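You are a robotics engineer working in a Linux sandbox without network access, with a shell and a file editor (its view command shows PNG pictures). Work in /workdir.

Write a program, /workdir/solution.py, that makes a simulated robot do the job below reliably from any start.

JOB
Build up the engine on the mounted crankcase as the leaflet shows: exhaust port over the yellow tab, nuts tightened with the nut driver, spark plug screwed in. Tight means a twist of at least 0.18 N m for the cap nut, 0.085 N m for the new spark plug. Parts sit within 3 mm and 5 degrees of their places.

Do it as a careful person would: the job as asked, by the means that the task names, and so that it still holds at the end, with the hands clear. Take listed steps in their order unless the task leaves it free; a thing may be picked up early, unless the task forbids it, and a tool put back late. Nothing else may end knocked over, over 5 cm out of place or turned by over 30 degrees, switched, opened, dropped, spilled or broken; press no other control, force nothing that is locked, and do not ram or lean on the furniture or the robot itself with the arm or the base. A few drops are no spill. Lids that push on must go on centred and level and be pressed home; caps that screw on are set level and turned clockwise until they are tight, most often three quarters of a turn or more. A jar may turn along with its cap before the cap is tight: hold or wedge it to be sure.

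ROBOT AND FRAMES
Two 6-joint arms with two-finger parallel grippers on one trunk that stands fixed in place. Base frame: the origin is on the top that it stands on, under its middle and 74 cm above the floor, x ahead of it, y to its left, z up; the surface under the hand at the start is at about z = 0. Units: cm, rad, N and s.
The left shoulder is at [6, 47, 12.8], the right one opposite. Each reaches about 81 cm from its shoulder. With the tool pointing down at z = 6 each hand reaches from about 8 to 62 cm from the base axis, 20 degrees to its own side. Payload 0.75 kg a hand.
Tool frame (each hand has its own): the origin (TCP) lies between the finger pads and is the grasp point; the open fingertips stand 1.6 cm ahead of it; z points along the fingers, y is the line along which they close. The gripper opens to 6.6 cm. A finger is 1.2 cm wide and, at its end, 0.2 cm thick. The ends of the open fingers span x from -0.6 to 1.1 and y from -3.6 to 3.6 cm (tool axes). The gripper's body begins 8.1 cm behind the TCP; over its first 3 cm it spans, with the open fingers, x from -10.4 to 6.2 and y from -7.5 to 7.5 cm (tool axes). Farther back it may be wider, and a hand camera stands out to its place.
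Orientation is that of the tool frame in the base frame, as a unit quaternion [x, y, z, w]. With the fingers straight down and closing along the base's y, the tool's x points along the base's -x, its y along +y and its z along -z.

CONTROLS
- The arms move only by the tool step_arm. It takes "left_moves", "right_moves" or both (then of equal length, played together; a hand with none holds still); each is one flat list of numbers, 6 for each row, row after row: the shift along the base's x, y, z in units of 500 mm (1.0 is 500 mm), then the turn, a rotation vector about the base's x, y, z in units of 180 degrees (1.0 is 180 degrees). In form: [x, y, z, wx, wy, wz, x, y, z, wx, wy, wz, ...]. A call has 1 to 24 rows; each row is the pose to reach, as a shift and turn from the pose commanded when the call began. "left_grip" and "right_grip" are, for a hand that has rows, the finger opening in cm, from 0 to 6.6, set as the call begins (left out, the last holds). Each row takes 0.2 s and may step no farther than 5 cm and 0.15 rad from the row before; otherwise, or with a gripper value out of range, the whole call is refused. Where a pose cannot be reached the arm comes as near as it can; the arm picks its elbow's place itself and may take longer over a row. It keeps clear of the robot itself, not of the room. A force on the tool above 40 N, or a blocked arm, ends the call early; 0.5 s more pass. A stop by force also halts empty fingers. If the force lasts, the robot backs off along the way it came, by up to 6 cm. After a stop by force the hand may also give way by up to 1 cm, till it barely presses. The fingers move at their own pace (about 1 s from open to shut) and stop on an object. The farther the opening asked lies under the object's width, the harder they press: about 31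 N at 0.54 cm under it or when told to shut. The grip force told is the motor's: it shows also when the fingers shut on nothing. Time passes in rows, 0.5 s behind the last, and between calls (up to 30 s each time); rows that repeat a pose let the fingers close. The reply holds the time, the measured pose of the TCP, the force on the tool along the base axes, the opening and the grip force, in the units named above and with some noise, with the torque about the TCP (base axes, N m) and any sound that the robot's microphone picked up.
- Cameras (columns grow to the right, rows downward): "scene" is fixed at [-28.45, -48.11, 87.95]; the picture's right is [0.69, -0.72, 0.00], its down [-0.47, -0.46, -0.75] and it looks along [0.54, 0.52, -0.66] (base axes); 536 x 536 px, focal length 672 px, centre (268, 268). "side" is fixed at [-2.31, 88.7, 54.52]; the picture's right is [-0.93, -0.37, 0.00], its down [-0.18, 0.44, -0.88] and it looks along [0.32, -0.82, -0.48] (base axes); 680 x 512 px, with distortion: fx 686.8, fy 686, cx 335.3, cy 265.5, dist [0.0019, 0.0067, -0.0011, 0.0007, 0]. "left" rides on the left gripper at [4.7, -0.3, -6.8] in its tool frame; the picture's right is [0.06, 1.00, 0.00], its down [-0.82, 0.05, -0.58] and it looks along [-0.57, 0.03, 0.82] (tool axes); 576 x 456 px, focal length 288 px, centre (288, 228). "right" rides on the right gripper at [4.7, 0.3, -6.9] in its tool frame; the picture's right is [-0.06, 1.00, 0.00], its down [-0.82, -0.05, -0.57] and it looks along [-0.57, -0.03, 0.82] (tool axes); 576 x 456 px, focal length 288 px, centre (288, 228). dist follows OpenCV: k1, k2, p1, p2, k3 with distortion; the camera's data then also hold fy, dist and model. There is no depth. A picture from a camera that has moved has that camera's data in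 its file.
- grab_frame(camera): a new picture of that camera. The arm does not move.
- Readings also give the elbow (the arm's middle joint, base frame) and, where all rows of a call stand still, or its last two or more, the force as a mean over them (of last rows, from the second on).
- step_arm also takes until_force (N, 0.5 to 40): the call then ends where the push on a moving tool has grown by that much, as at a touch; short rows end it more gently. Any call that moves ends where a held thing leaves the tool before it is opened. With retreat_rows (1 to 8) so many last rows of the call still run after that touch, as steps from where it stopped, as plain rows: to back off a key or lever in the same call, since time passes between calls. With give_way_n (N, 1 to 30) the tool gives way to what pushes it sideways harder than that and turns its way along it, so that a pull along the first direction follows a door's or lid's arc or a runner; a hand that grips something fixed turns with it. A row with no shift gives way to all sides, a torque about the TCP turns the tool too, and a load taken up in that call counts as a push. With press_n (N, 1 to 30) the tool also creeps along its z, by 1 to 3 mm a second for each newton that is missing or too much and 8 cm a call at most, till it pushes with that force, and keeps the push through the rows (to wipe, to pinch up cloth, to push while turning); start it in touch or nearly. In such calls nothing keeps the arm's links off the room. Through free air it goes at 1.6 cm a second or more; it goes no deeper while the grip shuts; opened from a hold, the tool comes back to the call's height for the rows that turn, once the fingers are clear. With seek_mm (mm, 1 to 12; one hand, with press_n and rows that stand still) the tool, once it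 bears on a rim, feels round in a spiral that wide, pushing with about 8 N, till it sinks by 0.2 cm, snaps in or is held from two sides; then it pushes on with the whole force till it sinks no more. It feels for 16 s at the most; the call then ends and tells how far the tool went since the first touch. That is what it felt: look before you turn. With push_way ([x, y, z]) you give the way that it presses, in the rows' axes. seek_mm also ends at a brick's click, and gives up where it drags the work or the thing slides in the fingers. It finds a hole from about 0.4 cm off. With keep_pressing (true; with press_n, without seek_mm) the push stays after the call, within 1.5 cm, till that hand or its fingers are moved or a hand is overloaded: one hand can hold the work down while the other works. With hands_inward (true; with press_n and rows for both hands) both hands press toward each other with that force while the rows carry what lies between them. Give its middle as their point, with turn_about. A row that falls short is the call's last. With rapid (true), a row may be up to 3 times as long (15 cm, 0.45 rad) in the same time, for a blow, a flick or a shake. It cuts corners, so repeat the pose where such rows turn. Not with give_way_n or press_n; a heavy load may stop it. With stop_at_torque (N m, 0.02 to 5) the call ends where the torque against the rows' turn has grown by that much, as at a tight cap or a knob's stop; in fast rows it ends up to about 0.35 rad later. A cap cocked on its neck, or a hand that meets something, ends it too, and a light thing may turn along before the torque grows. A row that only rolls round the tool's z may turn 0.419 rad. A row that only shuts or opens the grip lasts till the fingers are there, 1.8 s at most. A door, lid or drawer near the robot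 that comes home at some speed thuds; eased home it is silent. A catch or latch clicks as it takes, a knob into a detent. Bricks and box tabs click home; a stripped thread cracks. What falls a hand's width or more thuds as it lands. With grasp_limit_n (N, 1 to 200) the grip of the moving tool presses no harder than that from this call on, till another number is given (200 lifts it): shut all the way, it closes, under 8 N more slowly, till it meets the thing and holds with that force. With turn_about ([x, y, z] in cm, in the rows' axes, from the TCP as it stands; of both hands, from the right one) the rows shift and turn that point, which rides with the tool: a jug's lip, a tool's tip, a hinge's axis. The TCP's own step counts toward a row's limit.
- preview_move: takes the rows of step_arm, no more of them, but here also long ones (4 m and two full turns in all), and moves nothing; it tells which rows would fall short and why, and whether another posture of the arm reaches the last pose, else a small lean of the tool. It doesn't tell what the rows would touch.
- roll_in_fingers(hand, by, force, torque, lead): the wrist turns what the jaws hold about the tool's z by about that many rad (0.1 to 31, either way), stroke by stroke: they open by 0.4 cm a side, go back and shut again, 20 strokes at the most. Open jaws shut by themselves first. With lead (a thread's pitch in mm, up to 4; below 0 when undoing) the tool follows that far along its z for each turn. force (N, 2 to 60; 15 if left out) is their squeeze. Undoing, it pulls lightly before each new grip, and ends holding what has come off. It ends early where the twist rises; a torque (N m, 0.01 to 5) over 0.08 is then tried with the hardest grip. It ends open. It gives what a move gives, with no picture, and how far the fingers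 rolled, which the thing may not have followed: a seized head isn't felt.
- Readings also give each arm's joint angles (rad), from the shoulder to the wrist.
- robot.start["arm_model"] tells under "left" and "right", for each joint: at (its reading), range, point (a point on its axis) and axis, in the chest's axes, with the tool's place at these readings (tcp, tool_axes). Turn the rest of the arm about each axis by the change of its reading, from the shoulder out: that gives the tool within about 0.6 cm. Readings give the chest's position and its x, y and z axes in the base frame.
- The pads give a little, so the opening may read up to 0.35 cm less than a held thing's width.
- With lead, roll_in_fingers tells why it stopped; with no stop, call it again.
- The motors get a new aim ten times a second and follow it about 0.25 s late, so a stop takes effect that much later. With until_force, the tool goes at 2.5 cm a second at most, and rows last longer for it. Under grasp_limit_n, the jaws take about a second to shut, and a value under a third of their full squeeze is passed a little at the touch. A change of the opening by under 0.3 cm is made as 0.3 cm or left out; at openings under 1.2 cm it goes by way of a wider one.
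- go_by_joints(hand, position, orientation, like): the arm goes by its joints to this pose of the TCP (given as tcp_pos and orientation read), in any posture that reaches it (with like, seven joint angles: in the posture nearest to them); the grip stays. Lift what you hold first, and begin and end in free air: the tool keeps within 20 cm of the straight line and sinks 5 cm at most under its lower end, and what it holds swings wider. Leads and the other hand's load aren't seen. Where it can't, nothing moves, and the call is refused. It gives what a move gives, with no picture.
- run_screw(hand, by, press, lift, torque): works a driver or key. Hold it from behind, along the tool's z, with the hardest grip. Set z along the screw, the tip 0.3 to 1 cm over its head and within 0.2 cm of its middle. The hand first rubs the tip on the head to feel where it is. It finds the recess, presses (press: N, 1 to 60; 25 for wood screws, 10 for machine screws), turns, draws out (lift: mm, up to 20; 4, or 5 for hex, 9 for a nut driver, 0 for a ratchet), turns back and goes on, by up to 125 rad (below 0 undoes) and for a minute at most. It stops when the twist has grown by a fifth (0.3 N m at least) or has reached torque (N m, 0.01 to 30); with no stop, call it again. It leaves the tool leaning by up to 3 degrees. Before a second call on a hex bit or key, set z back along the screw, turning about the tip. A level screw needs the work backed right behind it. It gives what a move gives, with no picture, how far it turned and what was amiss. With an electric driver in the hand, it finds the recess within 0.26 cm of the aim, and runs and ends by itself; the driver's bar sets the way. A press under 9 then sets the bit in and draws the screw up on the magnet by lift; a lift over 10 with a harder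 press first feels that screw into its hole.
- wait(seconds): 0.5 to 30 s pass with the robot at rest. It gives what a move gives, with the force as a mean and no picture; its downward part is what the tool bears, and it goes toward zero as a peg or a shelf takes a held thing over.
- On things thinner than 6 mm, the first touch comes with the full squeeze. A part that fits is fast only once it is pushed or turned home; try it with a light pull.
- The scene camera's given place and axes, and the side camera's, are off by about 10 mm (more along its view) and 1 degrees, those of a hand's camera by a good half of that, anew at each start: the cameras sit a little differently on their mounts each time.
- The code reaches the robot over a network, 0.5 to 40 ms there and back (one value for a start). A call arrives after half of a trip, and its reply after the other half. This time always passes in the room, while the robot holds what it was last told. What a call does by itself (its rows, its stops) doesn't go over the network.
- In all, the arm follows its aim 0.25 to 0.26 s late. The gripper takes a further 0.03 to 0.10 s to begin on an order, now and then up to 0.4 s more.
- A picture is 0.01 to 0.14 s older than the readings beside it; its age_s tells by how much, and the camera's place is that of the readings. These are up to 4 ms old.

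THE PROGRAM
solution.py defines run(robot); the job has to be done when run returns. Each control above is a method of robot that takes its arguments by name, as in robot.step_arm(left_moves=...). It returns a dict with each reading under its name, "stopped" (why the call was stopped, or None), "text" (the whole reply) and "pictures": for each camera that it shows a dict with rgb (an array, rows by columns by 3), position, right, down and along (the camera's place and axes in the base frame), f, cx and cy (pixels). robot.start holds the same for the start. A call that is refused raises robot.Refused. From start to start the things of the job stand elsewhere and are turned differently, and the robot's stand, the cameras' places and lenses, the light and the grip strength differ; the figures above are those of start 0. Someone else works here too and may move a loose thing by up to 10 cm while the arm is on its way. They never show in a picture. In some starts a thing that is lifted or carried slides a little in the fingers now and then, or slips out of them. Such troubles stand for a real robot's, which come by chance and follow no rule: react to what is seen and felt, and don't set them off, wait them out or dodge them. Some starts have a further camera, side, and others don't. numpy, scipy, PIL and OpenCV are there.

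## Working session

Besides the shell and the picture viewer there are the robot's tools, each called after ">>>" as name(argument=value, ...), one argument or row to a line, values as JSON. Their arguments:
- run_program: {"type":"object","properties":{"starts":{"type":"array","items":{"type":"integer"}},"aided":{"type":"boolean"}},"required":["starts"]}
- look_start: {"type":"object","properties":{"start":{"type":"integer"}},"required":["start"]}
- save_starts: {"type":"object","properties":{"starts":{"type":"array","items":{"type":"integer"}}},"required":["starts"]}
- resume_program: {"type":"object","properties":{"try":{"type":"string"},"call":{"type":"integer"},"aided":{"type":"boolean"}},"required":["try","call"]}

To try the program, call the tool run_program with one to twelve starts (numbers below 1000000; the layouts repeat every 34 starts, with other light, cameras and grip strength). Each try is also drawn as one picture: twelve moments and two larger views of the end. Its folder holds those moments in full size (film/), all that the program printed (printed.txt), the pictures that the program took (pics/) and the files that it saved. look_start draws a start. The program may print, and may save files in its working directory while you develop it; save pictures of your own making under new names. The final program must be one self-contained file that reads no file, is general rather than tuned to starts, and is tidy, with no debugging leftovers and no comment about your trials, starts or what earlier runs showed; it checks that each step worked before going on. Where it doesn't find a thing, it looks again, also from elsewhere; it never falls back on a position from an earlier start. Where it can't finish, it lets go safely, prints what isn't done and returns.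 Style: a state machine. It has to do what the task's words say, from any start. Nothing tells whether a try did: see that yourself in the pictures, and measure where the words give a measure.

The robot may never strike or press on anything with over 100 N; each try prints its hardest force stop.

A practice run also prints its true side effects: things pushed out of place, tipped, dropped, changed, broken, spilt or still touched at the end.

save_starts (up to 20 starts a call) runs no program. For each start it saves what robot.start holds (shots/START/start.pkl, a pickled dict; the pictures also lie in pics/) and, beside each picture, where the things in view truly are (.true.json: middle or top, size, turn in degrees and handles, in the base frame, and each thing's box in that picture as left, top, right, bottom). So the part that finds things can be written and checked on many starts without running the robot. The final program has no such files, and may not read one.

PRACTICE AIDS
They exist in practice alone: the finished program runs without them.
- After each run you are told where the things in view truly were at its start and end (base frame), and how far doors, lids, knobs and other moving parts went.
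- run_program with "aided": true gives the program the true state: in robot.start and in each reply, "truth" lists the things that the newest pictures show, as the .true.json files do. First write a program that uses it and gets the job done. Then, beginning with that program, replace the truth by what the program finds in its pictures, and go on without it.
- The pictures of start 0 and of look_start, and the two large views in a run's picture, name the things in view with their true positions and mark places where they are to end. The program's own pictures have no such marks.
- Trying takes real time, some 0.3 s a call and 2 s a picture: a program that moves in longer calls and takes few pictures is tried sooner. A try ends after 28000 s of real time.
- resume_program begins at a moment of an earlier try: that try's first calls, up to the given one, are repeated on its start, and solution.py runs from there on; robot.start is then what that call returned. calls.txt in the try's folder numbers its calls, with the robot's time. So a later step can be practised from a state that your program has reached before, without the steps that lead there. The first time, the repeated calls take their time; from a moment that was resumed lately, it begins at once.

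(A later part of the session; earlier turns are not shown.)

```bash
cd /workdir; ls; wc -l src/*; cat src/a_geometry.py src/b_arm.py
```

```text
__pycache__
build.py
dev
mont.py
pics
runs
shots
solution.py
src
start0
view
  117 src/a_geometry.py
  224 src/b_arm.py
  126 src/c_view.py
  147 src/d_calibrate.py
  114 src/e_outline.py
  145 src/f_things.py
   74 src/g_find.py
  113 src/h_plan.py
  153 src/i_scene.py
  120 src/j_plan.py
  187 src/k_cell.py
  232 src/l_hands.py
  157 src/m_job.py
 1909 total
"""Builds up the blower engine: gaskets, barrel, head, cap nuts and spark plug.

Lengths are in cm and angles in rad. The arms' readings are off by some degrees, so the program first
calibrates both arms from hand-camera pictures; all planning is then done in that calibrated frame.
"""
import collections
import itertools

import cv2
import numpy as np
from scipy import ndimage
from scipy.sparse import csgraph
from scipy.spatial.transform import Rotation

# ----------------------------------------------------------------------------- geometry

X, Y, Z = np.eye(3)
DEG = np.pi / 180


def vec(*values):
    return np.array(values, float)


def norm(v):
    return np.linalg.norm(v, axis=-1)


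def unit(v):
    return v / (norm(v)[..., None] + 1e-12)


def turn(w):
    """Rotation matrix of a rotation vector."""
    return cv2.Rodrigues(np.array(w, float))[0]


def turn_of(R):
    """Rotation vector of a rotation matrix."""
    return Rotation.from_matrix(R).as_rotvec()


def wrap(angle, period=2 * np.pi):
    return (angle + period / 2) % period - period / 2


def skew(v):
    return np.cross(np.eye(3), v[..., None, :])


class Pose:
    """A rigid transform: position p and axes R (as columns)."""

    def __init__(self, p=(0, 0, 0), R=np.eye(3)):
        self.p, self.R = np.array(p, float), np.array(R, float)

    def __matmul__(self, other):
        return Pose(self(other.p), self.R @ other.R)

    def __call__(self, points):
        return np.asarray(points, float) @ self.R.T + self.p

    def local(self, points):
        return (np.asarray(points, float) - self.p) @ self.R

    def inv(self):
        return Pose(-self.p @ self.R, self.R.T)

    def moved(self, shift, rotation=(0, 0, 0)):
        """Shifted and turned about its own origin, along the parent's axes."""
        return Pose(self.p + shift, turn(rotation) @ self.R)

    def raised(self, height):
        return self.moved(height * Z)

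    def to(self, other):
        """The shift and turn that lead to the other pose."""
        return np.r_[other.p - self.p, turn_of(other.R @ self.R.T)]

    @property
    def yaw(self):
        return np.arctan2(self.R[1, 0], self.R[0, 0])

    @property
    def tilt(self):
        return np.arccos(np.clip(self.R[2, 2], -1, 1))


def upright(p, yaw=0.0):
    return Pose(p, turn(yaw * Z))


def about(centre, angle, rise=0.0):
    """A turn about the upright through a point."""
    return upright(centre + rise * Z, angle) @ Pose(-centre)


def axes_along(direction):
    """Axes whose z lies along a direction and whose y is level."""
    return turn(np.arctan2(direction[1], direction[0]) * Z) @ turn(np.arctan2(norm(direction[:2]), direction[2]) * Y)


def pointing_down(yaw, pitch=0.0, lean=0.0):
    """Tool axes with the fingers down; the camera is on the side opposite to yaw."""
    return turn(yaw * Z) @ turn(pitch * Y) @ turn(lean * X) @ np.diag([-1.0, 1.0, -1.0])


def box_points(low, high, gap=2.0):
    axes = [np.linspace(a, b, 2 + int((b - a) / gap)) for a, b in zip(low, high)]
    points = np.array(list(itertools.product(*axes)))
    return points[np.any((points == low) | (points == high), 1)]


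def jacobian(function, x, step=1e-3):
    """How the pose function(x) shifts and turns with each element of x."""
    here = function(x)
    return np.array([here.to(function(x + step * e)) for e in np.eye(len(x))]).T / step


# ----------------------------------------------------------------------------- arms

UPPER_ARM, ELBOW_BEND, FOREARM, HAND = np.hypot(30, 6), np.arctan2(6, 30), 30.0, 19.97
JOINT_LOW = vec(-2.95, -1.75, 0.42, -2.95, 0.25, -2.92)
JOINT_HIGH = vec(2.95, 1.17, 3.0, 2.95, 2.13, 2.92)
# How far each joint trails its aim as it turns down or up: a constant, and a part for each link that gravity pulls on.
FRICTION_LAG = DEG * np.array([
    [(-0.2, 0, 0, 0), (-0.85, -1.6, -0.75, -0.35), (0.3, 0, -1.25, -0.34), (-0.15, 0, 0, 0), (-0.15, 0, 0, -0.13), (-0.17, 0, 0, 0)],
    [(0.14, 0, 0, 0), (0.35, -0.64, -0.2, -0.05), (0.45, 0, -0.45, -0.11), (0.2, 0, 0, 0), (0.19, 0, 0, -0.24), (0.2, 0, 0, 0)]])
OPEN = 6.6


class Trouble(Exception):
    """A step did not work out."""


class Arm:
    """One arm: its calibrated kinematics and its moves.

    q are joint angles as they are read. The calibration holds the joints' offsets (0:6), the shift and turn of
    the hand camera on its mount (6:12), and the shift and tilt of the arm's base (12:17).
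    """

    def __init__(self, robot, side):
        self.robot, self.side = robot, side
        self.sign = -1 if side == "left" else 1
        self.shoulder = vec(6, -47 * self.sign, 12.8)
        self.calibration = np.zeros(17)
        self.bias = np.zeros(3)
        self.friction = FRICTION_LAG.copy()
        self.take_readings(robot.start)
        self.aim = self.read
        self.mount = self.read.inv() @ camera_pose(robot.start["pictures"][side])

    # kinematics

    def links(self, q):
        """Elbow, wrist and tool pose of the ideal arm."""
        waist, slope = turn(self.sign * q[0] * Z), q[1] + q[2]
        elbow = self.shoulder + UPPER_ARM * waist @ vec(np.sin(q[1] + ELBOW_BEND), 0, np.cos(q[1] + ELBOW_BEND))
        fore = waist @ turn(slope * Y)
        wrist = elbow + FOREARM * fore[:, 2]
        R = fore @ turn(self.sign * q[3] * Z) @ turn(q[4] * Y) @ turn(self.sign * q[5] * Z)
        return elbow, wrist, Pose(wrist + HAND * R[:, 2], R)

    def ideal_pose(self, q):
        return self.links(q)[2]

    def ideal_joints(self, pose):
        wrist = pose.p - HAND * pose.R[:, 2] - self.shoulder
        waist = np.arctan2(wrist[1], wrist[0])
        cosine = np.clip((wrist @ wrist - UPPER_ARM ** 2 - FOREARM ** 2) / (2 * UPPER_ARM * FOREARM), -1, 1)
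        bend = np.arccos(cosine)
        slope = np.arctan2(norm(wrist[:2]), wrist[2]) - np.arctan2(FOREARM * np.sin(bend), UPPER_ARM + FOREARM * cosine)
        M = (turn(waist * Z) @ turn((slope + bend) * Y)).T @ pose.R
        return vec(self.sign * waist, slope - ELBOW_BEND, bend + ELBOW_BEND, self.sign * np.arctan2(M[1, 2], M[0, 2]),
                   np.arccos(np.clip(M[2, 2], -1, 1)), self.sign * np.arctan2(M[2, 1], -M[2, 0]))

    def base_error(self, calibration):
        R = turn(np.r_[calibration[15:17], 0])
        return Pose(self.shoulder + calibration[12:15] - R @ self.shoulder, R)

    def tool_at(self, q, calibration=None):
        c = self.calibration if calibration is None else calibration
        return self.base_error(c) @ self.ideal_pose(q + c[:6])

    def camera_on_tool(self, calibration=None):
        c = self.calibration if calibration is None else calibration
        return self.mount.moved(c[6:9], c[9:12])

    def camera_at(self, q, calibration=None):
        return self.tool_at(q, calibration) @ self.camera_on_tool(calibration)

    def joints_for(self, tool):
        return self.ideal_joints(self.base_error(self.calibration).inv() @ tool) - self.calibration[:6]

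    def reaches(self, tool, margin=0.0):
        q = self.joints_for(tool)
        return bool(np.all(q > JOINT_LOW + margin) and np.all(q < JOINT_HIGH - margin))

    def lag_band(self, q):
        """The lags between which friction holds each joint still."""
        hand = turn((q[1] + q[2]) * Y) @ turn(q[3] * Z) @ turn(q[4] * Y)
        return self.friction @ vec(1, np.sin(q[1] + ELBOW_BEND), np.sin(q[1] + q[2]), hand[0, 2])

    @property
    def tool(self):
        return self.tool_at(self.q)

    # readings

    def take_readings(self, reply):
        """The joint readings give the better orientation, the pose reading the better position."""
        angles = np.array(reply[self.side + "_joint angles"], float)[[0, 1, 3, 4, 5, 6]]
        self.read = Pose(reply[self.side + "_tcp_pos"] + self.bias, self.ideal_pose(angles).R)
        self.q = self.ideal_joints(self.read)
        self.width = reply[self.side + "_width"]
        self.torque = reply[self.side + "_moment"][2]
        self.force = np.array(reply[self.side + "_wrist_force"], float)
        self.reply = reply

    def learn_bias(self, views):
        """Parts the camera's given place on the tool from a constant offset in the pose readings."""
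        rates = np.concatenate([np.c_[view.read.R, np.eye(3)] for view in views])
        found = np.linalg.lstsq(rates, np.concatenate([view.given.p - view.read.p for view in views]), rcond=None)[0]
        self.mount = Pose(found[:3], Rotation.from_matrix([view.read.R.T @ view.given.R for view in views]).mean().as_matrix())
        self.aim, self.bias = self.aim.moved(found[3:] - self.bias), found[3:]
        self.take_readings(self.reply)

    def call(self, control, **arguments):
        """Calls a control that leaves the arm's aim where the arm ends."""
        self.take_readings(getattr(self.robot, control)(**arguments))
        return self.reply

    def look(self):
        return View(self, self.robot.grab_frame(camera=self.side)["pictures"][self.side])

    # moves

    def play(self, aims, grip=None, **options):
        """Plays ideal tool poses as rows. Returns why the arm was stopped, or None."""
        for first in range(0, len(aims), 20):
            chunk = aims[first:first + 20]
            rows = np.array([self.aim.to(aim) for aim in chunk]) / vec(50, 50, 50, np.pi, np.pi, np.pi)
            arguments = {self.side + "_moves": rows.ravel().tolist(), **options}
            if grip is not None and first == 0:
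                arguments[self.side + "_grip"] = float(np.clip(grip, 0, OPEN))
            stopped = self.call("step_arm", **arguments)["stopped"]
            self.aim = self.read if stopped else chunk[-1]
            if stopped:
                return stopped
        return None

    def follow(self, path, grip=None, insist=False, wait=0, rest=0, **options):
        """Runs through joint angles, each joint aimed ahead by the lag that its friction causes."""
        lag = self.ideal_joints(self.aim) - self.q
        beyond = (lag - np.clip(lag, *self.lag_band(self.q))) * insist
        aims, last = [self.aim], self.q
        for q in path:
            low, high = self.lag_band(q) + (np.minimum(beyond, 0), np.maximum(beyond, 0))
            lag, last = np.clip(lag + 10 * (q - last), low, high), q
            aims += steps_between(aims[-1], self.ideal_pose(q + lag), 4.9, 0.44 if options.get("rapid") else 0.147)
        return self.play(aims[:1] * wait + aims[1:] + aims[-1:] * rest, grip, **options)

    def swing(self, tool, grip=None, pace=1.0):
        """Goes to a pose by the joints, through free air."""
        start, goal = self.q, self.joints_for(tool)
        fine = np.linspace(start, goal, 61)
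        poses = [self.ideal_pose(q) for q in fine]
        effort = np.r_[0, np.cumsum([max(norm(d[:3]) / 4.2, norm(d[3:]) / 0.135) + 1e-6
                                     for d in (a.to(b) for a, b in zip(poses, poses[1:]))])] / pace
        count = int(np.ceil(effort[-1]))
        marks = np.r_[np.linspace(0, 1, count + 1)[1:-1], 1 - 0.35 / count, 1] * effort[-1]
        path = [start + (goal - start) * s for s in np.interp(marks, effort, np.linspace(0, 1, 61))]
        if self.follow(path, grip, rest=1):
            raise Trouble("the %s arm was stopped on its way" % self.side)
        lag = self.ideal_joints(self.aim) - self.q
        for j in np.flatnonzero(abs(goal - start) > 3 * DEG):
            way = int(goal[j] > start[j])
            self.friction[way, j, 0] += 0.12 * np.clip(lag[j] - self.lag_band(self.q)[way, j], -0.6 * DEG, 0.6 * DEG)

    def glide(self, tool, step=1.5, via=(), **options):
        """Goes to a pose in straight lines. Returns why the arm was stopped, or None."""
        corners = [self.tool, *via, tool]
        return self.follow([self.joints_for(pose) for start, end in zip(corners, corners[1:])
                            for pose in steps_between(start, end, step, 0.12)], **options)

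    def settle(self, tool, point, within=0.1, tries=4):
        """Nudges the joints, the light ones by preference, till a point of the tool is over its place."""
        tip, scale = Pose(point), vec(within, within, 0.2, 1.2 * DEG, 1.2 * DEG, 0.6 * DEG)
        for attempt in range(tries + 1):
            miss = (self.tool @ tip).to(tool @ tip)
            trace("   miss", miss[:3], miss[3:] / DEG)
            if (norm(miss[:2]) < within * (1 + 0.15 * attempt) and abs(miss[5]) < 1.0 * DEG) or attempt == tries:
                return
            J, wanted = jacobian(lambda q: self.tool_at(q) @ tip, self.q) / scale[:, None], miss * (1, 1, 0, 1, 1, 1) / scale
            for free in ([0, 3, 4, 5], [0, 2, 3, 4, 5], [0, 1, 2, 3, 4, 5]):
                change = np.zeros(6)
                change[free] = np.linalg.lstsq(J[:, free], wanted, rcond=None)[0]
                if norm(J @ change - wanted) < 1.1:
                    break
            self.follow([self.q + np.where(abs(change) > 0.04 * DEG, change, 0)], insist=True, rest=1)

    def lower(self, tool, point, within, via=()):
        """Glides down to a pose, insists if a point of the tool stays too high, and centres that point."""
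        for insist in (False, True, True):
            if self.tool(point)[2] - tool(point)[2] > 0.1 and self.glide(tool, 0.55, () if insist else via, insist=insist):
                raise Trouble("the %s hand met something on its way down" % self.side)
        self.settle(tool, point, within)

    def twist(self, tool, centre, angle, step=0.14, sink=0.0, **options):
        """Turns the hand from a pose, clockwise about the upright through a point; it eases in and out."""
        count = int(np.ceil(abs(angle) / step))
        shares = np.linspace(0, 1, count + 1)[1:]
        if count > 1 and step > 0.15:
            shares = np.r_[0.35 / count, (shares[:-1] + shares[1:]) / 2 - 0.15 / count, 1 - 0.25 / count, 1]
        path = [self.joints_for(about(centre, -share * angle, -share * sink) @ tool) for share in shares]
        return self.follow(path, **options, **({"rapid": True} if step > 0.15 else {}))

    def press(self, force, **options):
        """Creeps down till it pushes with the force."""
        self.play([self.aim] * 2, press_n=force, push_way=[0, 0, -1], **options)
        self.anchor()

    def anchor(self):
        """Makes the arm's aim known again after a stop, or a control that moved it by itself."""
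        aim, before = self.ideal_pose(self.q + self.lag_band(self.q).mean(0)), self.tool
        self.call("go_by_joints", hand=self.side, position=(aim.p - self.bias).tolist(),
                  orientation=Rotation.from_matrix(aim.R).as_quat().tolist(), like=list(self.reply[self.side + "_joint angles"]))
        self.aim = aim
        trace("   anchor", before.to(self.tool)[:3], before.to(self.tool)[3:] / DEG)

    def set_grip(self, width, force=None):
        options = {} if force is None else {"grasp_limit_n": force}
        self.play([self.aim] * (1 if force is None else 5), width, **options)


def steps_between(start, goal, shift, angle):
    """Poses on the straight way to the goal, no farther apart than given."""
    way = start.to(goal)
    count = max(1, int(np.ceil(max(norm(way[:3]) / shift, norm(way[3:]) / angle))))
    return [start.moved(way[:3] * k / count, way[3:] * k / count) for k in range(1, count + 1)]
```

```bash
cd /workdir; cat src/h_plan.py src/i_scene.py
```

```text
# ----------------------------------------------------------------------------- keeping clear

HAND_BODY = np.concatenate([box_points((-2.6, -7.5, -10.2), (2.6, 7.5, -8.1)), box_points((3, -1.2, -9), (6.3, 1.2, -6.9)),
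                            box_points((-10.4, -2.5, -14), (-3.5, 2.5, -10.3), 2.6),
                            box_points((-3.5, -3.3, -22), (3.5, 3.3, -10), 4)])
FINGER_SECTIONS = [(0, 0.85, 0.11), (0.5, 0.95, 0.35), (1.1, 1.06, 0.62), (2, 1.24, 1.05), (3, 1.45, 1.5),
                   (4.2, 2.0, 2.1), (5.6, 2.6, 3.0), (7.5, 1.8, 3.0)]
JOINT_LEVERS = vec(50, 50, 38, 20, 20, 12)
ROBOT_BOXES = [(Pose(), (-5, -5, 0), (5, 5, 4.8)), (Pose(), (-4, -3.6, 0), (3.6, 3.6, 11)),
               (Pose((0, 0, 8), turn(-0.38 * Y)), (-2.4, -2.2, 0), (2.4, 2.2, 70))] \
    + [box for y in (-47, 47) for box in ((Pose((6, y, 0)), (-10.5, -10.5, 0), (10.5, 10.5, 1.5)),
                                          (Pose((6, y, 0)), (-6.5, -6.5, 0), (6.5, 6.5, 16)))]


def finger_points(width):
    return np.array([(x, side * (width / 2 + y), TIP_Z - back) for back, top, thick in FINGER_SECTIONS
                     for x in np.linspace(-0.16 - 0.36 * min(back, 6), top, 3) for y in (0.1 * back, thick) for side in (-1, 1)])


class Room:
    """The obstacles at one moment, as boxes."""

    def __init__(self, boxes):
        self.R = np.array([pose.R for pose, _, _ in boxes])
        self.centre = np.array([pose(np.add(low, high) / 2) for pose, low, high in boxes])
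        self.half = np.array([np.subtract(high, low) / 2 for _, low, high in boxes])

    def distance(self, points):
        """From each point to the nearest box; below zero inside."""
        beyond = abs((points - self.centre[:, None]) @ self.R) - self.half[:, None]
        return (norm(np.maximum(beyond, 0)) + np.minimum(beyond.max(-1), 0)).min(0)

    def gaps(self, arm, tool, width):
        """How clear the fingers are, and how clear the hand's body and the forearm."""
        elbow, wrist, _ = arm.links(arm.joints_for(tool))
        body = tool(HAND_BODY)
        return (self.distance(tool(finger_points(width))).min(),
                min(self.distance(body).min(), body[:, 2].min(), self.distance(np.linspace(wrist, elbow, 8)[:6]).min() - 4))

    def clearance(self, arm, tool, width, load=None):
        points = tool(finger_points(width) if load is None else np.r_[finger_points(width), load])
        return min(self.gaps(arm, tool, width)[1], self.distance(points).min(), points[:, 2].min())


def strain(arm, tool):
    """Zero in an easy posture, growing toward the joints' limits, and infinite beyond them."""
    q = arm.joints_for(tool)
    room = np.minimum(q - JOINT_LOW, JOINT_HIGH - q)
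    return np.inf if room.min() < 0 else float((np.maximum(1 - room / 0.35, 0) ** 2).sum())


def over(arm, tool, height):
    """The pose above that of an empty hand, pitched as far as the arm needs to get there."""
    poses = (tool.raised(height) @ pivot(way * pitch * DEG) for pitch in range(0, 49, 4) for way in (-1, 1))
    return next((pose for pose in poses if height == 0 or arm.reaches(pose, 0.07)), tool.raised(height))


def shaft(arm, tool, start, end, gap=0.55):
    """The poses of an empty hand on its way from one height above a pose to another."""
    return [over(arm, tool, height) for height in np.linspace(start, end, 2 + int(abs(end - start) / gap))[1:]]


def arm_boxes(arm):
    """An arm as an obstacle for the other one."""
    elbow, wrist, _ = arm.links(arm.q)
    boxes = [(arm.tool, (-3, -7.5, -10.5), (6.5, 7.5, -6.5)), (arm.tool, (-10.5, -3.5, -23), (3.5, 3.5, -10)),
             (arm.tool, (-2.5, -5.5, -7), (2.5, 5.5, TIP_Z))]
    for start, end in ((arm.shoulder, elbow), (elbow, wrist)):
        boxes.append((Pose(start, axes_along(end - start)), (-4.5, -4.5, -4), (4.5, 4.5, norm(end - start) + 3)))
    return boxes


def route(arm, room, goal, width, load=None, margin=2.5):
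    """Joint angles to pass through on a clear way to the goal: a lazily checked road map with random stops."""
    ends, chance = [arm.tool, goal], np.random.default_rng(0)
    tight = [min(margin, 0.8 * room.clearance(arm, end, width, load) - 0.05) for end in ends]

    def clear(q):
        tool = arm.tool_at(q)
        need = min([margin] + [gap + 0.2 * norm(end.to(tool) * (1, 1, 1, 8, 8, 8)) for gap, end in zip(tight, ends)])
        return room.clearance(arm, tool, width, load) >= need

    def passable(a, b):
        count = 2 + int(abs(b - a) @ JOINT_LEVERS / 2.5)
        return all(clear(a + (b - a) * k / count) for k in chance.permutation(np.arange(1, count)))

    nodes, known = [arm.q, arm.joints_for(goal)], {}
    fresh = [arm.joints_for(end.moved(far * way)) for end in ends for way in (Z, -end.R[:, 2]) for far in (3, 6, 10, 15, 21)]
    for _ in range(6):
        nodes += [q for q in fresh if np.all(q > JOINT_LOW) and np.all(q < JOINT_HIGH) and clear(q)]
        lengths = norm((np.array(nodes)[:, None] - nodes) * JOINT_LEVERS) + 6
        for _ in range(150):
            for pair, good in known.items():
                if not good:
                    lengths[pair] = lengths[pair[::-1]] = 0
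            before = csgraph.dijkstra(lengths, indices=1, return_predecessors=True)[1]
            if before[0] < 0:
                break
            way = [0]
            while way[-1] != 1:
                way.append(before[way[-1]])
            for pair in zip(way, way[1:]):
                if pair not in known:
                    known[pair] = passable(nodes[pair[0]], nodes[pair[1]])
                if not known[pair]:
                    break
            else:
                return [nodes[k] for k in way[1:]]
        fresh = [nodes[0] + chance.uniform(-0.2, 1.2, 6) * (nodes[1] - nodes[0])
                 + chance.normal((0, -0.25, -0.1, 0, 0, 0), (0.2, 0.25, 0.3, 0.3, 0.3, 0.3)) for _ in range(25)]
    raise Trouble("the %s arm has no clear way" % arm.side)


# ----------------------------------------------------------------------------- where everything is


class Scene:
    """The things on the table, and how to find them in views."""

    def __init__(self):
        self.crankcase, self.leaflet = make_crankcase(), make_leaflet()
        self.rest, self.board = make_board("gasket rest", 8.5, 4, 0.6), make_board("peg board", 8.5, 5, 1.6)
        self.stand = make_board("driver stand", 3.6, 3.6, STAND_TOP)
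        self.gaskets = [make_gasket("base gasket", 2.14, GREEN), make_gasket("head gasket", 2.04, BROWN)]
        self.barrel, self.head, self.plug, self.driver = make_barrel(), make_head(), make_plug(), make_driver()
        self.nuts = [make_nut(k + 1) for k in range(4)]
        self.supports = [self.crankcase, self.board, self.rest, self.stand]
        self.things = [*self.supports, self.leaflet, *self.gaskets, self.barrel, self.head, self.driver, self.plug, *self.nuts]
        self.dismissed = []

    def bulk(self, *ignored):
        return ROBOT_BOXES + [item for thing in self.things if thing not in ignored for item in thing.bulk()]

    def level(self, thing, point):
        """How high the thing's underside is if its middle is at a point."""
        for support in self.supports:
            if support.pose is not None and thing not in self.supports:
                _, low, high = support.boxes[0]
                if np.all(abs(support.pose.local(np.r_[point[:2], 0])[:2]) < high[:2]):
                    held = {(self.rest, gasket): REST_TOP for gasket in self.gaskets} | {(self.stand, self.driver): STAND_FLOOR}
                    return held.get((support, thing), high[2])
        return 0.0

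    def tint(self, thing, pose, views):
        """How well the colours in the views bear out a pose."""
        total = 0.0
        for point, colour in thing.tints:
            seen = [view.colours(pose([point]))[0] @ colour for view in views if view.shows(view.project(pose(point)))
                    and (thing is not self.barrel or not thing.shape.hides(np.array([point]), pose.local(view.camera.p))[0])]
            total += np.median(seen) if seen else np.nan
        return float(np.clip(np.nan_to_num(total), -1, 1))

    def locate(self, thing, chart, count=3):
        """The best fit of a thing anywhere on a chart."""
        grid = [chart.place(column, row) for column in range(0, chart.size[0], 10) for row in range(0, chart.size[1], 10)]
        reach = max(2 * chart.cell, thing.radius / 25) * FOCAL / min(view.camera.p[2] for view in chart.views)
        best = (-np.inf, None)
        for rest, level in itertools.product(thing.rests, {self.level(thing, point) for point in grid}):
            rest = (Pose(-rest(thing.centre) * (1, 1, 0)) @ rest).raised(level)
            period = 2 * np.pi / (thing.turns if abs(rest.R[2, 2]) > 0.9 else 1)
            for _, guess in chart.search(thing.shape, rest, period, count):
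                if abs(self.level(thing, guess(thing.centre)) - level) > 0.1:
                    continue
                fit = fit_outline(chart.views, thing.shape, guess, vec(0.3, 0.3, 0.05, 0.003, 0.003, 0.05), (reach + 1, reach / 2 + 2, 2))
                for k in range(round(2 * np.pi / period)):
                    pose = fit.pose @ upright((0, 0, 0), k * period)
                    score = fit.share * fit.count / (fit.count + 30) + 0.4 * self.tint(thing, pose, chart.views)
                    best = max(best, (score, Fit(pose, fit.share, fit.count)), key=lambda item: item[0])
        trace("located", thing.name, best[0], best[1] and best[1].share)
        return best[1]

    def oddness(self, view, ignored):
        """How much each pixel stands out from the bare top that it should show, and where that can be told."""
        labels = np.ones((ROWS, COLUMNS), np.uint8)
        for k, support in enumerate(self.supports):
            for pose, low, high in support.bulk()[:1]:
                view.paint(labels, pose(box_points(low, high, 6)), 0)
                view.paint(labels, pose(square(*high)), k + 2)
        tops = [support.boxes[0][1] for support in self.supports]
        for pose, low, high in self.bulk(*ignored):
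            if not any(low is top for top in tops):
                view.paint(labels, pose(box_points(low, high, 6)), 0)
        image = np.log(view.rgb + np.float32(12))
        odd, usable = np.zeros((2, ROWS, COLUMNS), np.float32)
        for label in np.unique(labels[labels > 0]):
            region = cv2.erode((labels == label) * view.free, np.ones((5, 5))).astype(np.float32)
            plain = region * (table_mask(view.rgb) if label == 1 else 1)
            fair = plain
            for _ in range(3):
                difference = image - smooth(image * plain[..., None], 14) / (smooth(plain, 14)[..., None] + 1e-4)
                light = difference.mean(-1)
                here = np.minimum(np.hypot(norm(difference - light[..., None]) / 0.16, np.maximum(light, 0) / 0.5), 1)
                plain = fair * (1.05 - here)
            odd, usable = odd + region * here, usable + region
        return odd, usable * view.weight()

    def leads(self, chart, sought, size):
        """Places on the chart where something small lies that is not accounted for, the likeliest first."""
        maps = [self.oddness(view, sought) for view in chart.views]
        found = []
        for level in (0.0, PLATE_TOP, self.board.boxes[0].high[2]):
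            odd = sum(chart.warp(view, value * weight, level + 1.15) for view, (value, weight) in zip(chart.views, maps))
            seen = sum(chart.warp(view, weight, level + 1.15) for view, (_, weight) in zip(chart.views, maps))
            middle, around = (smooth(odd, sigma / chart.cell) / (smooth(seen, sigma / chart.cell) + 0.15) for sigma in (size, 2.5))
            score = middle - around
            found += [(score[row, column], np.r_[chart.place(column, row), level]) for row, column in peaks(score, 0.7 / chart.cell, 40)
                      if self.level(sought[0], chart.place(column, row)) == level]
        places = []
        for score, place in sorted(found, key=lambda item: -item[0]):
            if score > 0.2 and all(norm((place - other)[:2]) > 1.2 for other in places + self.dismissed):
                places.append(place)
                trace("lead", score, place)
        return places

    def candidates(self, thing, chart):
        """Poses on a chart at which a lost thing may be, the likeliest first."""
        if thing.small:
            centred = Pose(-thing.centre) if thing is self.plug else Pose()
            return [upright(place) @ centred for place in self.leads(chart, [thing], 0.7 if thing is self.plug else 0.28)[:5]]
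        fit = self.locate(thing, chart)
        return [fit.pose] if fit else []

    def find_all(self, views):
        """Finds the things on the table. The small ones are placed only roughly."""
        chart = Chart(views, *TABLE, 0.14)
        for thing in [*self.supports, self.leaflet, *self.gaskets, self.barrel, self.head, self.driver]:
            home = self.rest if thing in self.gaskets else self.stand if thing is self.driver else None
            fit = self.locate(thing, chart.around(home.pose.p, home.radius + 2) if home else chart)
            if fit is None or fit.share < 0.3:
                raise Trouble("the %s is not to be seen" % thing.name)
            thing.pose = fit.pose
        if self.leaflet.pose.local(0 * Z)[1] > 0:
            self.leaflet.pose = self.leaflet.pose @ upright(0 * Z, np.pi)
        fits = [self.locate(self.plug, chart.around(place, 5)) for place in self.leads(chart, [self.plug], 0.7)[:2]]
        self.plug.pose = max(filter(None, fits), key=lambda fit: fit.share, default=Fit(None, 0, 0)).pose
        for nut, place in zip(self.nuts, self.leads(chart, self.nuts, 0.28)):
            nut.pose = upright(place)

    def rim(self, thing):
        """The height of the studs, the nut or the stand that a thing is on or in."""
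        for base, radius, rim in ((self.crankcase, 3.6, STUD_TOP + NUT * (thing is self.driver)), (self.stand, 1, STAND_TOP)):
            if norm(base.pose.local(thing.pose.p)[:2]) < radius:
                return rim
        return 0.0

    def lift_for(self, thing):
        """How far a thing has to be lifted straight up to be free."""
        return max(HOVER, self.rim(thing) + 1.2 - thing.pose.p[2])

    def rise_over(self, thing, tool):
        """How far a hand at a thing has to rise for its fingertips to be level with the top of it and its place."""
        return max(thing.pose(thing.points)[:, 2].max(), self.rim(thing)) - tool(finger_points(0))[:, 2].min()


def hollow_end(pose, views):
    """Above zero if a cap nut's hole is where its pose has it, below if it is at the other end, None if no end shows."""
    signs = []
    for z, outward in ((0.02, -1), (NUT - 0.2, 1)):
        darkness = [np.median(view.colours(pose(ring(0.55, z, 12))).mean(1)) - np.median(view.colours(pose(ring(0.17, z, 12))).mean(1))
                    for view in views if outward * unit(view.camera.p - pose(z * Z)) @ pose.R[:, 2] > 0.35]
        if darkness:
            signs.append(outward * (0.34 - max(darkness)))
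    trace("hollow", signs)
    return sum(signs) if signs else None
```

```bash
cd /workdir; cat src/j_plan.py src/k_cell.py
```

```text
# ----------------------------------------------------------------------------- choosing a hand and a grasp

Plan = collections.namedtuple("Plan", "cost arm grasp seat")
HOVER = 2.0


class Place:
    """Where a thing is to go: poses on a base, which it enters from above over a depth, some with a twist."""

    def __init__(self, base, poses, depth=0.0, twist=0.0):
        self.base, self.poses, self.depth, self.twist = base, poses, depth, twist

    def seats(self):
        return [(self.base.pose if self.base else Pose()) @ pose for pose in self.poses]


def seats_round(point, count):
    return [upright(point, k * 2 * np.pi / count) for k in range(count)]


class Planner:
    """Weighs the ways to take a thing and to put it down among the other things."""

    def __init__(self, scene, arms, thing):
        self.arms, self.thing, self.known = arms, thing, {}
        self.things, self.room = Room(scene.bulk(thing)), Room(scene.bulk(thing) + [box(200, 200, -9, 0)])

    def effort(self, arm, poses, width, touch=0.0):
        """How awkward some poses of the hand are; infinite if it can't take one of them."""
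        cost = np.mean([strain(arm, pose) for pose in poses])
        if cost < np.inf and np.all(abs(np.diff([arm.joints_for(pose) for pose in poses], axis=0)) < 1.2):
            fingers, body = np.min([self.room.gaps(arm, pose, width) for pose in poses], 0)
            if fingers > 0.02 - touch and body > 0.5:
                return cost + max(0, 1 - fingers / 0.35) + 2 * max(0, 1 - body / 2.5)
        return np.inf

    def taking(self, arm, grasp, pose, lift):
        tool = pose @ grasp.tool
        if tool.R[2, 2] > -0.45 or not arm.reaches(tool):
            return np.inf
        rise = pose(self.thing.points)[:, 2].max() - tool(TIP)[2]
        poses = [tool.raised(lift)] + [over(arm, tool, height) for height in (0, 1, rise / 2 + 1, rise + HOVER)]
        return grasp.cost + 3 * (1 + tool.R[2, 2]) + self.effort(arm, poses, self.thing.opening(grasp))

    def putting(self, arm, grasp, place, seat):
        """The cost of setting the thing on a seat with a grasp."""
        tool = seat @ grasp.tool
        if tool.R[2, 2] > -0.1 or abs(tool.R[2, 1]) > 0.3:
            return np.inf
        key = (arm.side, *np.round(np.r_[tool.p, tool.R.ravel()], 2))
            poses = [tool.raised(place.depth + HOVER), tool.raised(place.depth), tool]
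            poses += [about(seat.p, -share * place.twist) @ tool for share in (0.5, 1) if place.twist]
            blind = max(0, -tool.R[2, 0] - 0.2)
            self.known[key] = np.inf if not all(arm.reaches(pose) for pose in poses) else \
                2 * (1 + tool.R[2, 2]) + 2 * blind + self.effort(arm, poses, self.thing.opening(grasp), touch=0.15)

    def best_seat(self, arm, grasp, place):
        return min(((self.putting(arm, grasp, place, seat), seat) for seat in place.seats()), key=lambda item: item[0])

    def transfer(self, pose, place, lift, good=0.0):
        """The best plan for one hand to take the thing from a pose to a place, or None."""
        options = [(grasp.cost + 3 * (1 + (pose.R @ grasp.tool.R)[2, 2]), grasp) for grasp in self.thing.grasps()]
        best = Plan(np.inf, None, None, None)
        for (least, grasp), arm in itertools.product(sorted(options, key=lambda item: item[0]), self.arms):
            if max(least, good) < best.cost and any((seat.R @ grasp.tool.R)[2, 2] < -0.1 for seat in place.seats()):
                cost = self.taking(arm, grasp, pose, lift)
                if cost < best.cost:
                    more, seat = self.best_seat(arm, grasp, place)
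                    best = min(best, Plan(cost + more, arm, grasp, seat), key=lambda plan: plan.cost)
        return best if best.arm else None

    def free_places(self, near):
        """Clear places on the table, in each way that the thing can rest, with a seat for each heading."""
        spots = np.array([(x, y, 0.0) for x in range(12, 48, 3) for y in range(-36, 37, 3)])
        spots = spots[(self.things.distance(spots) > self.thing.radius + 4.5) & (norm(spots - near * (1, 1, 0)) > 3)]
        for spot in sorted(spots, key=lambda spot: norm(spot - near) + abs(spot[1]) / 2)[:21:10]:
            for rest in self.thing.rests:
                centred = Pose(-rest(self.thing.centre) * (1, 1, 0)) @ rest
                yield [seat @ centred for seat in seats_round(spot, 8)]

    def stop_at(self, seats):
        """A place on the table with these seats, and with those that look the same."""
        return Place(None, [seat @ spin for seat in seats for spin in seats_round(0 * Z, self.thing.turns)])

    def relay(self, pose, place, lift):
        """A plan that takes the thing to a spot on the table, if possible one from which it can go on to the place."""
        first = None
        for seats in self.free_places(pose.p):
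            plan = self.transfer(pose, self.stop_at(seats), lift, 3.0)
            first = first or plan
            if plan:
                onward = [(plan.cost, seat) for seat in seats for plan in [self.transfer(seat, place, HOVER, 3.0)] if plan]
                for _, seat in sorted(onward, key=lambda item: item[0]):
                    plan = self.transfer(pose, self.stop_at([seat]), lift)
                    if plan:
                        return plan
        return first

    def strokes(self, pose):
        """The hand and the grasp that turn the thing farthest where it stands: (arm, first tool pose, angle, grasp)."""
        height, depths, widths = self.thing.grip[:3]
        best = (-np.inf,)
        for arm, pitch in itertools.product(self.arms, (0, -15, -30, -45, -60)):
            grasp = Grasp(hand_at(height * Z, 0, pitch * DEG) @ Pose(depths[0] * Z), widths[0], 0)
            run, last = [], None
            for yaw in np.arange(720, 0, -10) * DEG:
                tool = upright(pose.p, yaw) @ grasp.tool
                q = arm.joints_for(tool)
                if not arm.reaches(tool, 0.07) or self.effort(arm, [tool], self.thing.opening(grasp)) == np.inf:
                    run = []
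                    continue
                run, last = (run if run and abs(q - last).max() < 0.6 else []) + [tool], q
                merit = (len(run) - 1) * 10 + pitch
                if merit > best[0]:
                    best = (merit, arm, run[0], (len(run) - 1) * 10 * DEG, grasp)
        return best[1:]


# ----------------------------------------------------------------------------- moving about and looking

# Poses of the left hand that together show its half of the table: x, y, z, yaw, pitch and lean.
SURVEY = [(37, 44, 30, 90, -5, 0), (29, 17, 30, 80, 25, 0), (17, 22, 30, 40, 25, 0), (28, 33, 30, -30, -5, -15),
          (30, 36, 30, -90, 25, 15), (16, 13, 30, 160, -5, 0), (38, 16, 30, 180, 25, 15), (35, 25, 30, 180, 25, 0)]
ANY_PITCH, ANY_TURN = (15, 0, 28, -12, -25), (0, 20, -20, 45, -45, 90, -90, 135, -135, 180)


class Hold:
    """A thing in a hand: its pose in the tool's frame, and the tool's axes that were level and upright when it was taken."""

    def __init__(self, arm, thing):
        self.arm, self.thing, self.width = arm, thing, arm.width
        self.pose = arm.tool.inv() @ thing.pose
        self.pose.p[1] -= self.pose(thing.centre)[1]
        up = unit(arm.tool.R[2] * (1, 0, 1))
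        self.axes = np.c_[np.cross(Y, up), Y, up]

    @property
    def grasp(self):
        return Grasp(self.pose.inv(), self.width, 0)

    @property
    def where(self):
        return self.arm.tool @ self.pose


class Lookout:
    """Moves the hands among the things, and finds the things with the hands' cameras."""

    def __init__(self, robot):
        self.arms = [Arm(robot, "left"), Arm(robot, "right")]
        self.scene, self.hold = Scene(), None
        self.views, self.finger_views = [], []
        self.engine_error = {}

    def other(self, arm):
        return self.arms[arm.side == "left"]

    def park(self, arm):
        goal = Pose((30, -50 * arm.sign, 32), pointing_down(0))
        if norm(arm.tool.p - goal.p) > 5:
            self.travel(arm, goal)

    def travel(self, arm, goal, grip=None):
        """Takes a hand, with what it holds, to a pose on a clear way."""
        if goal.p[1] * arm.sign > -32:
            self.park(self.other(arm))
        carried = [self.hold.thing] if self.hold else []
        load = self.hold.pose(self.hold.thing.points) if self.hold and self.hold.arm is arm else None
        room = Room(self.scene.bulk(*carried) + arm_boxes(self.other(arm)))
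        for q in route(arm, room, goal, max(arm.width, grip or 0), load):
            arm.swing(arm.tool_at(q), grip)

    def sweep(self, shift=0.0):
        """Views of the whole table from high above, by one hand after the other."""
        views = []
        for arm in self.arms:
            self.park(arm)
        for arm in self.arms:
            mirror = -arm.sign
            for k, (x, y, z, yaw, pitch, lean) in enumerate(SURVEY):
                tilt = pointing_down(mirror * (yaw + 4 * shift) * DEG, pitch * DEG, mirror * lean * DEG)
                arm.swing(Pose((x, mirror * (y + shift), z), tilt), OPEN)
                views.append(arm.look())
                if k == 0 and len(self.finger_views) < 2:
                    arm.set_grip(2.0)
                    self.finger_views.append(arm.look())
                    arm.set_grip(OPEN)
            arm.swing(Pose((30, 50 * mirror, 32), pointing_down(0)))
        return views

    def viewpoint(self, arm, point, yaw, distance, pitches=ANY_PITCH, turns=ANY_TURN):
        """A clear pose from which the arm's camera sees the point, with the hand as near to the yaw as may be."""
        room = Room(self.scene.bulk())
        for farther, aside, pitch in itertools.product((0, 4, 9), turns, pitches):
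            R, eye = pointing_down(yaw + aside * DEG, pitch * DEG), arm.camera_on_tool()
            tool = Pose(point - R @ eye((distance + farther) * unit(vec(0, -0.3, 1))), R)
            sight = np.linspace(point, tool(eye.p), 24)
            inside = room.distance(sight) < 0
            if strain(arm, tool) < 0.5 and room.clearance(arm, tool, OPEN) > 1.5 and not inside[np.argmin(inside):].any():
                return tool
        return None

    def look_at(self, point, distance, asides=(0,), yaw=None, **options):
        """Views of a point by the nearer hand, turned aside from a yaw or from the way that it reaches out."""
        for arm in sorted(self.arms, key=lambda arm: norm(arm.shoulder - point)):
            ahead, views = np.arctan2(*(point - arm.shoulder)[1::-1]) if yaw is None else yaw, []
            for aside in asides:
                tool = self.viewpoint(arm, point, ahead + aside * DEG, distance, **options)
                if tool is not None:
                    self.travel(arm, tool, OPEN)
                    views.append(arm.look())
            if views:
                return views
        return []

    def survey(self):
        """Calibrates the arms and finds the things."""
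        for arm in self.arms:
            arm.anchor()
        self.views += self.sweep(len(self.views) / 8)
        calibrate(self.arms, self.views, self.finger_views)
        self.scene.find_all(self.views)

    def measure_crankcase(self):
        """Takes close views of the studs from all round, and notes how each arm is off there."""
        crankcase, close = self.scene.crankcase, []
        point = crankcase.pose((0, 0, 14.5))
        for arm in self.arms:
            outward = np.arctan2(*(point - arm.shoulder)[1::-1])
            for aside, pitches in ((0, (-10, -25)), (60, (10, -10, -25)), (120, (25, 35)), (-60, (-10, -25)), (-120, (25, 35))):
                tool = self.viewpoint(arm, point, outward + aside * DEG, 15, pitches, np.sign(aside) * vec(0, -15, -30))
                if tool is not None:
                    self.travel(arm, tool, OPEN)
                    close.append(arm.look())
        calibrate(self.arms, self.views + close, self.finger_views)
        fit = fit_outline(close, crankcase.shape, crankcase.pose, vec(1, 1, 0.1, 0.002, 0.002, 0.1), (10, 8, 6, 4, 3, 2))
        trace("crank", fit.pose.p, fit.pose.yaw / DEG, fit.share, len(close))
        if fit.share < 0.35:
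            raise Trouble("the studs are not to be seen")
        crankcase.pose = fit.pose
        for arm in self.arms:
            own = [view for view in close if view.arm is arm] or close
            seen = fit_outline(own, crankcase.shape, fit.pose, vec(0.2, 0.2, 0.2, 0.003, 0.003, 0.02), (3, 2, 2)).pose
            self.engine_error[arm.side] = seen @ fit.pose.inv()
            trace("crank", arm.side, fit.pose.to(seen)[:3])

    def confirm(self, thing, views, shift=0.3, rise=0.05, tilt=0.01):
        """Refits a thing near its known pose. Returns whether the views show it there."""
        guesses = [thing.pose] + [thing.pose.moved(0.7 * shift * way) for way in (X, Y, -X, -Y)]
        reaches = (5, 3, 2) if thing.small else (10, 7, 4, 2.5, 2)
        fit = max((fit_outline(views, thing.shape, guess, vec(shift, shift, rise, tilt, tilt, 0.1), reaches) for guess in guesses),
                  key=lambda fit: fit.share * fit.count)
        tint = self.scene.tint(thing, fit.pose, views)
        trace("confirm", thing.name, fit.share, fit.count, "tint", tint, thing.pose.to(fit.pose)[:3], thing.pose.to(fit.pose)[3:] / DEG)
        if fit.share < 0.42 or fit.count < 15 or (thing in self.scene.gaskets and tint < 0.15):
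            return False
        thing.pose = fit.pose
        return True

    def inspect(self, thing):
        """Looks closely at where a thing should be, and measures how it lies. Returns whether it is there."""
        point = thing.pose(thing.centre)
        if not thing.small:
            views = self.look_at(point, 11 + thing.radius, pitches=(-25, -15, -35) if thing is self.scene.driver else ANY_PITCH)
            return bool(views) and self.confirm(thing, views, 0.6, 0.1)
        views = self.look_at(point, 12, (0, 90))
        if not views or point[2] > DECK:
            return bool(views) and self.confirm(thing, views, 0.2, 0.3)
        fit = self.scene.locate(thing, Chart(views, point[:2] - thing.radius - 1.2, point[:2] + thing.radius + 1.2, 0.05), 2)
        if fit is None or fit.share * fit.count / (fit.count + 30) < 0.3:
            return False
        thing.pose = fit.pose
        return thing is self.scene.plug or self.tell_ends(thing, views)

    def tell_ends(self, nut, views):
        """Finds out at which end a cap nut is open."""
        axis = nut.pose.R[:, 2]
        if abs(axis[2]) < 0.7:
            for way in (axis, -axis):
                views = views + self.look_at(nut.pose(nut.centre), 12, yaw=np.arctan2(way[1], way[0]),
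                                             pitches=(-20, -10, -30), turns=(0, 20, -20, 35, -35))
        hollow = hollow_end(nut.pose, views)
        if hollow is None:
            return False
        if hollow < 0:
            nut.pose = nut.pose @ Pose(NUT * Z, turn(np.pi * Y))
        return self.confirm(nut, views, 0.15)

    def search(self, thing):
        """Looks for a thing round its last place, then all over the table."""
        for near in ([] if thing.pose is None else [thing.pose(thing.centre) * (1, 1, 0)]) + [None]:
            thing.pose = None
            if near is None:
                chart = Chart(self.sweep(3.0), *TABLE, 0.14)
            else:
                chart = Chart(self.look_at(near, 24, (0, 100, -100)), near[:2] - 15, near[:2] + 15, 0.12)
            for pose in self.scene.candidates(thing, chart) if chart.views else []:
                thing.pose = pose
                if self.inspect(thing):
                    return
                self.scene.dismissed.append(pose(thing.centre))
        thing.pose, self.scene.dismissed = None, []
        raise Trouble("the %s is nowhere to be seen" % thing.name)
```

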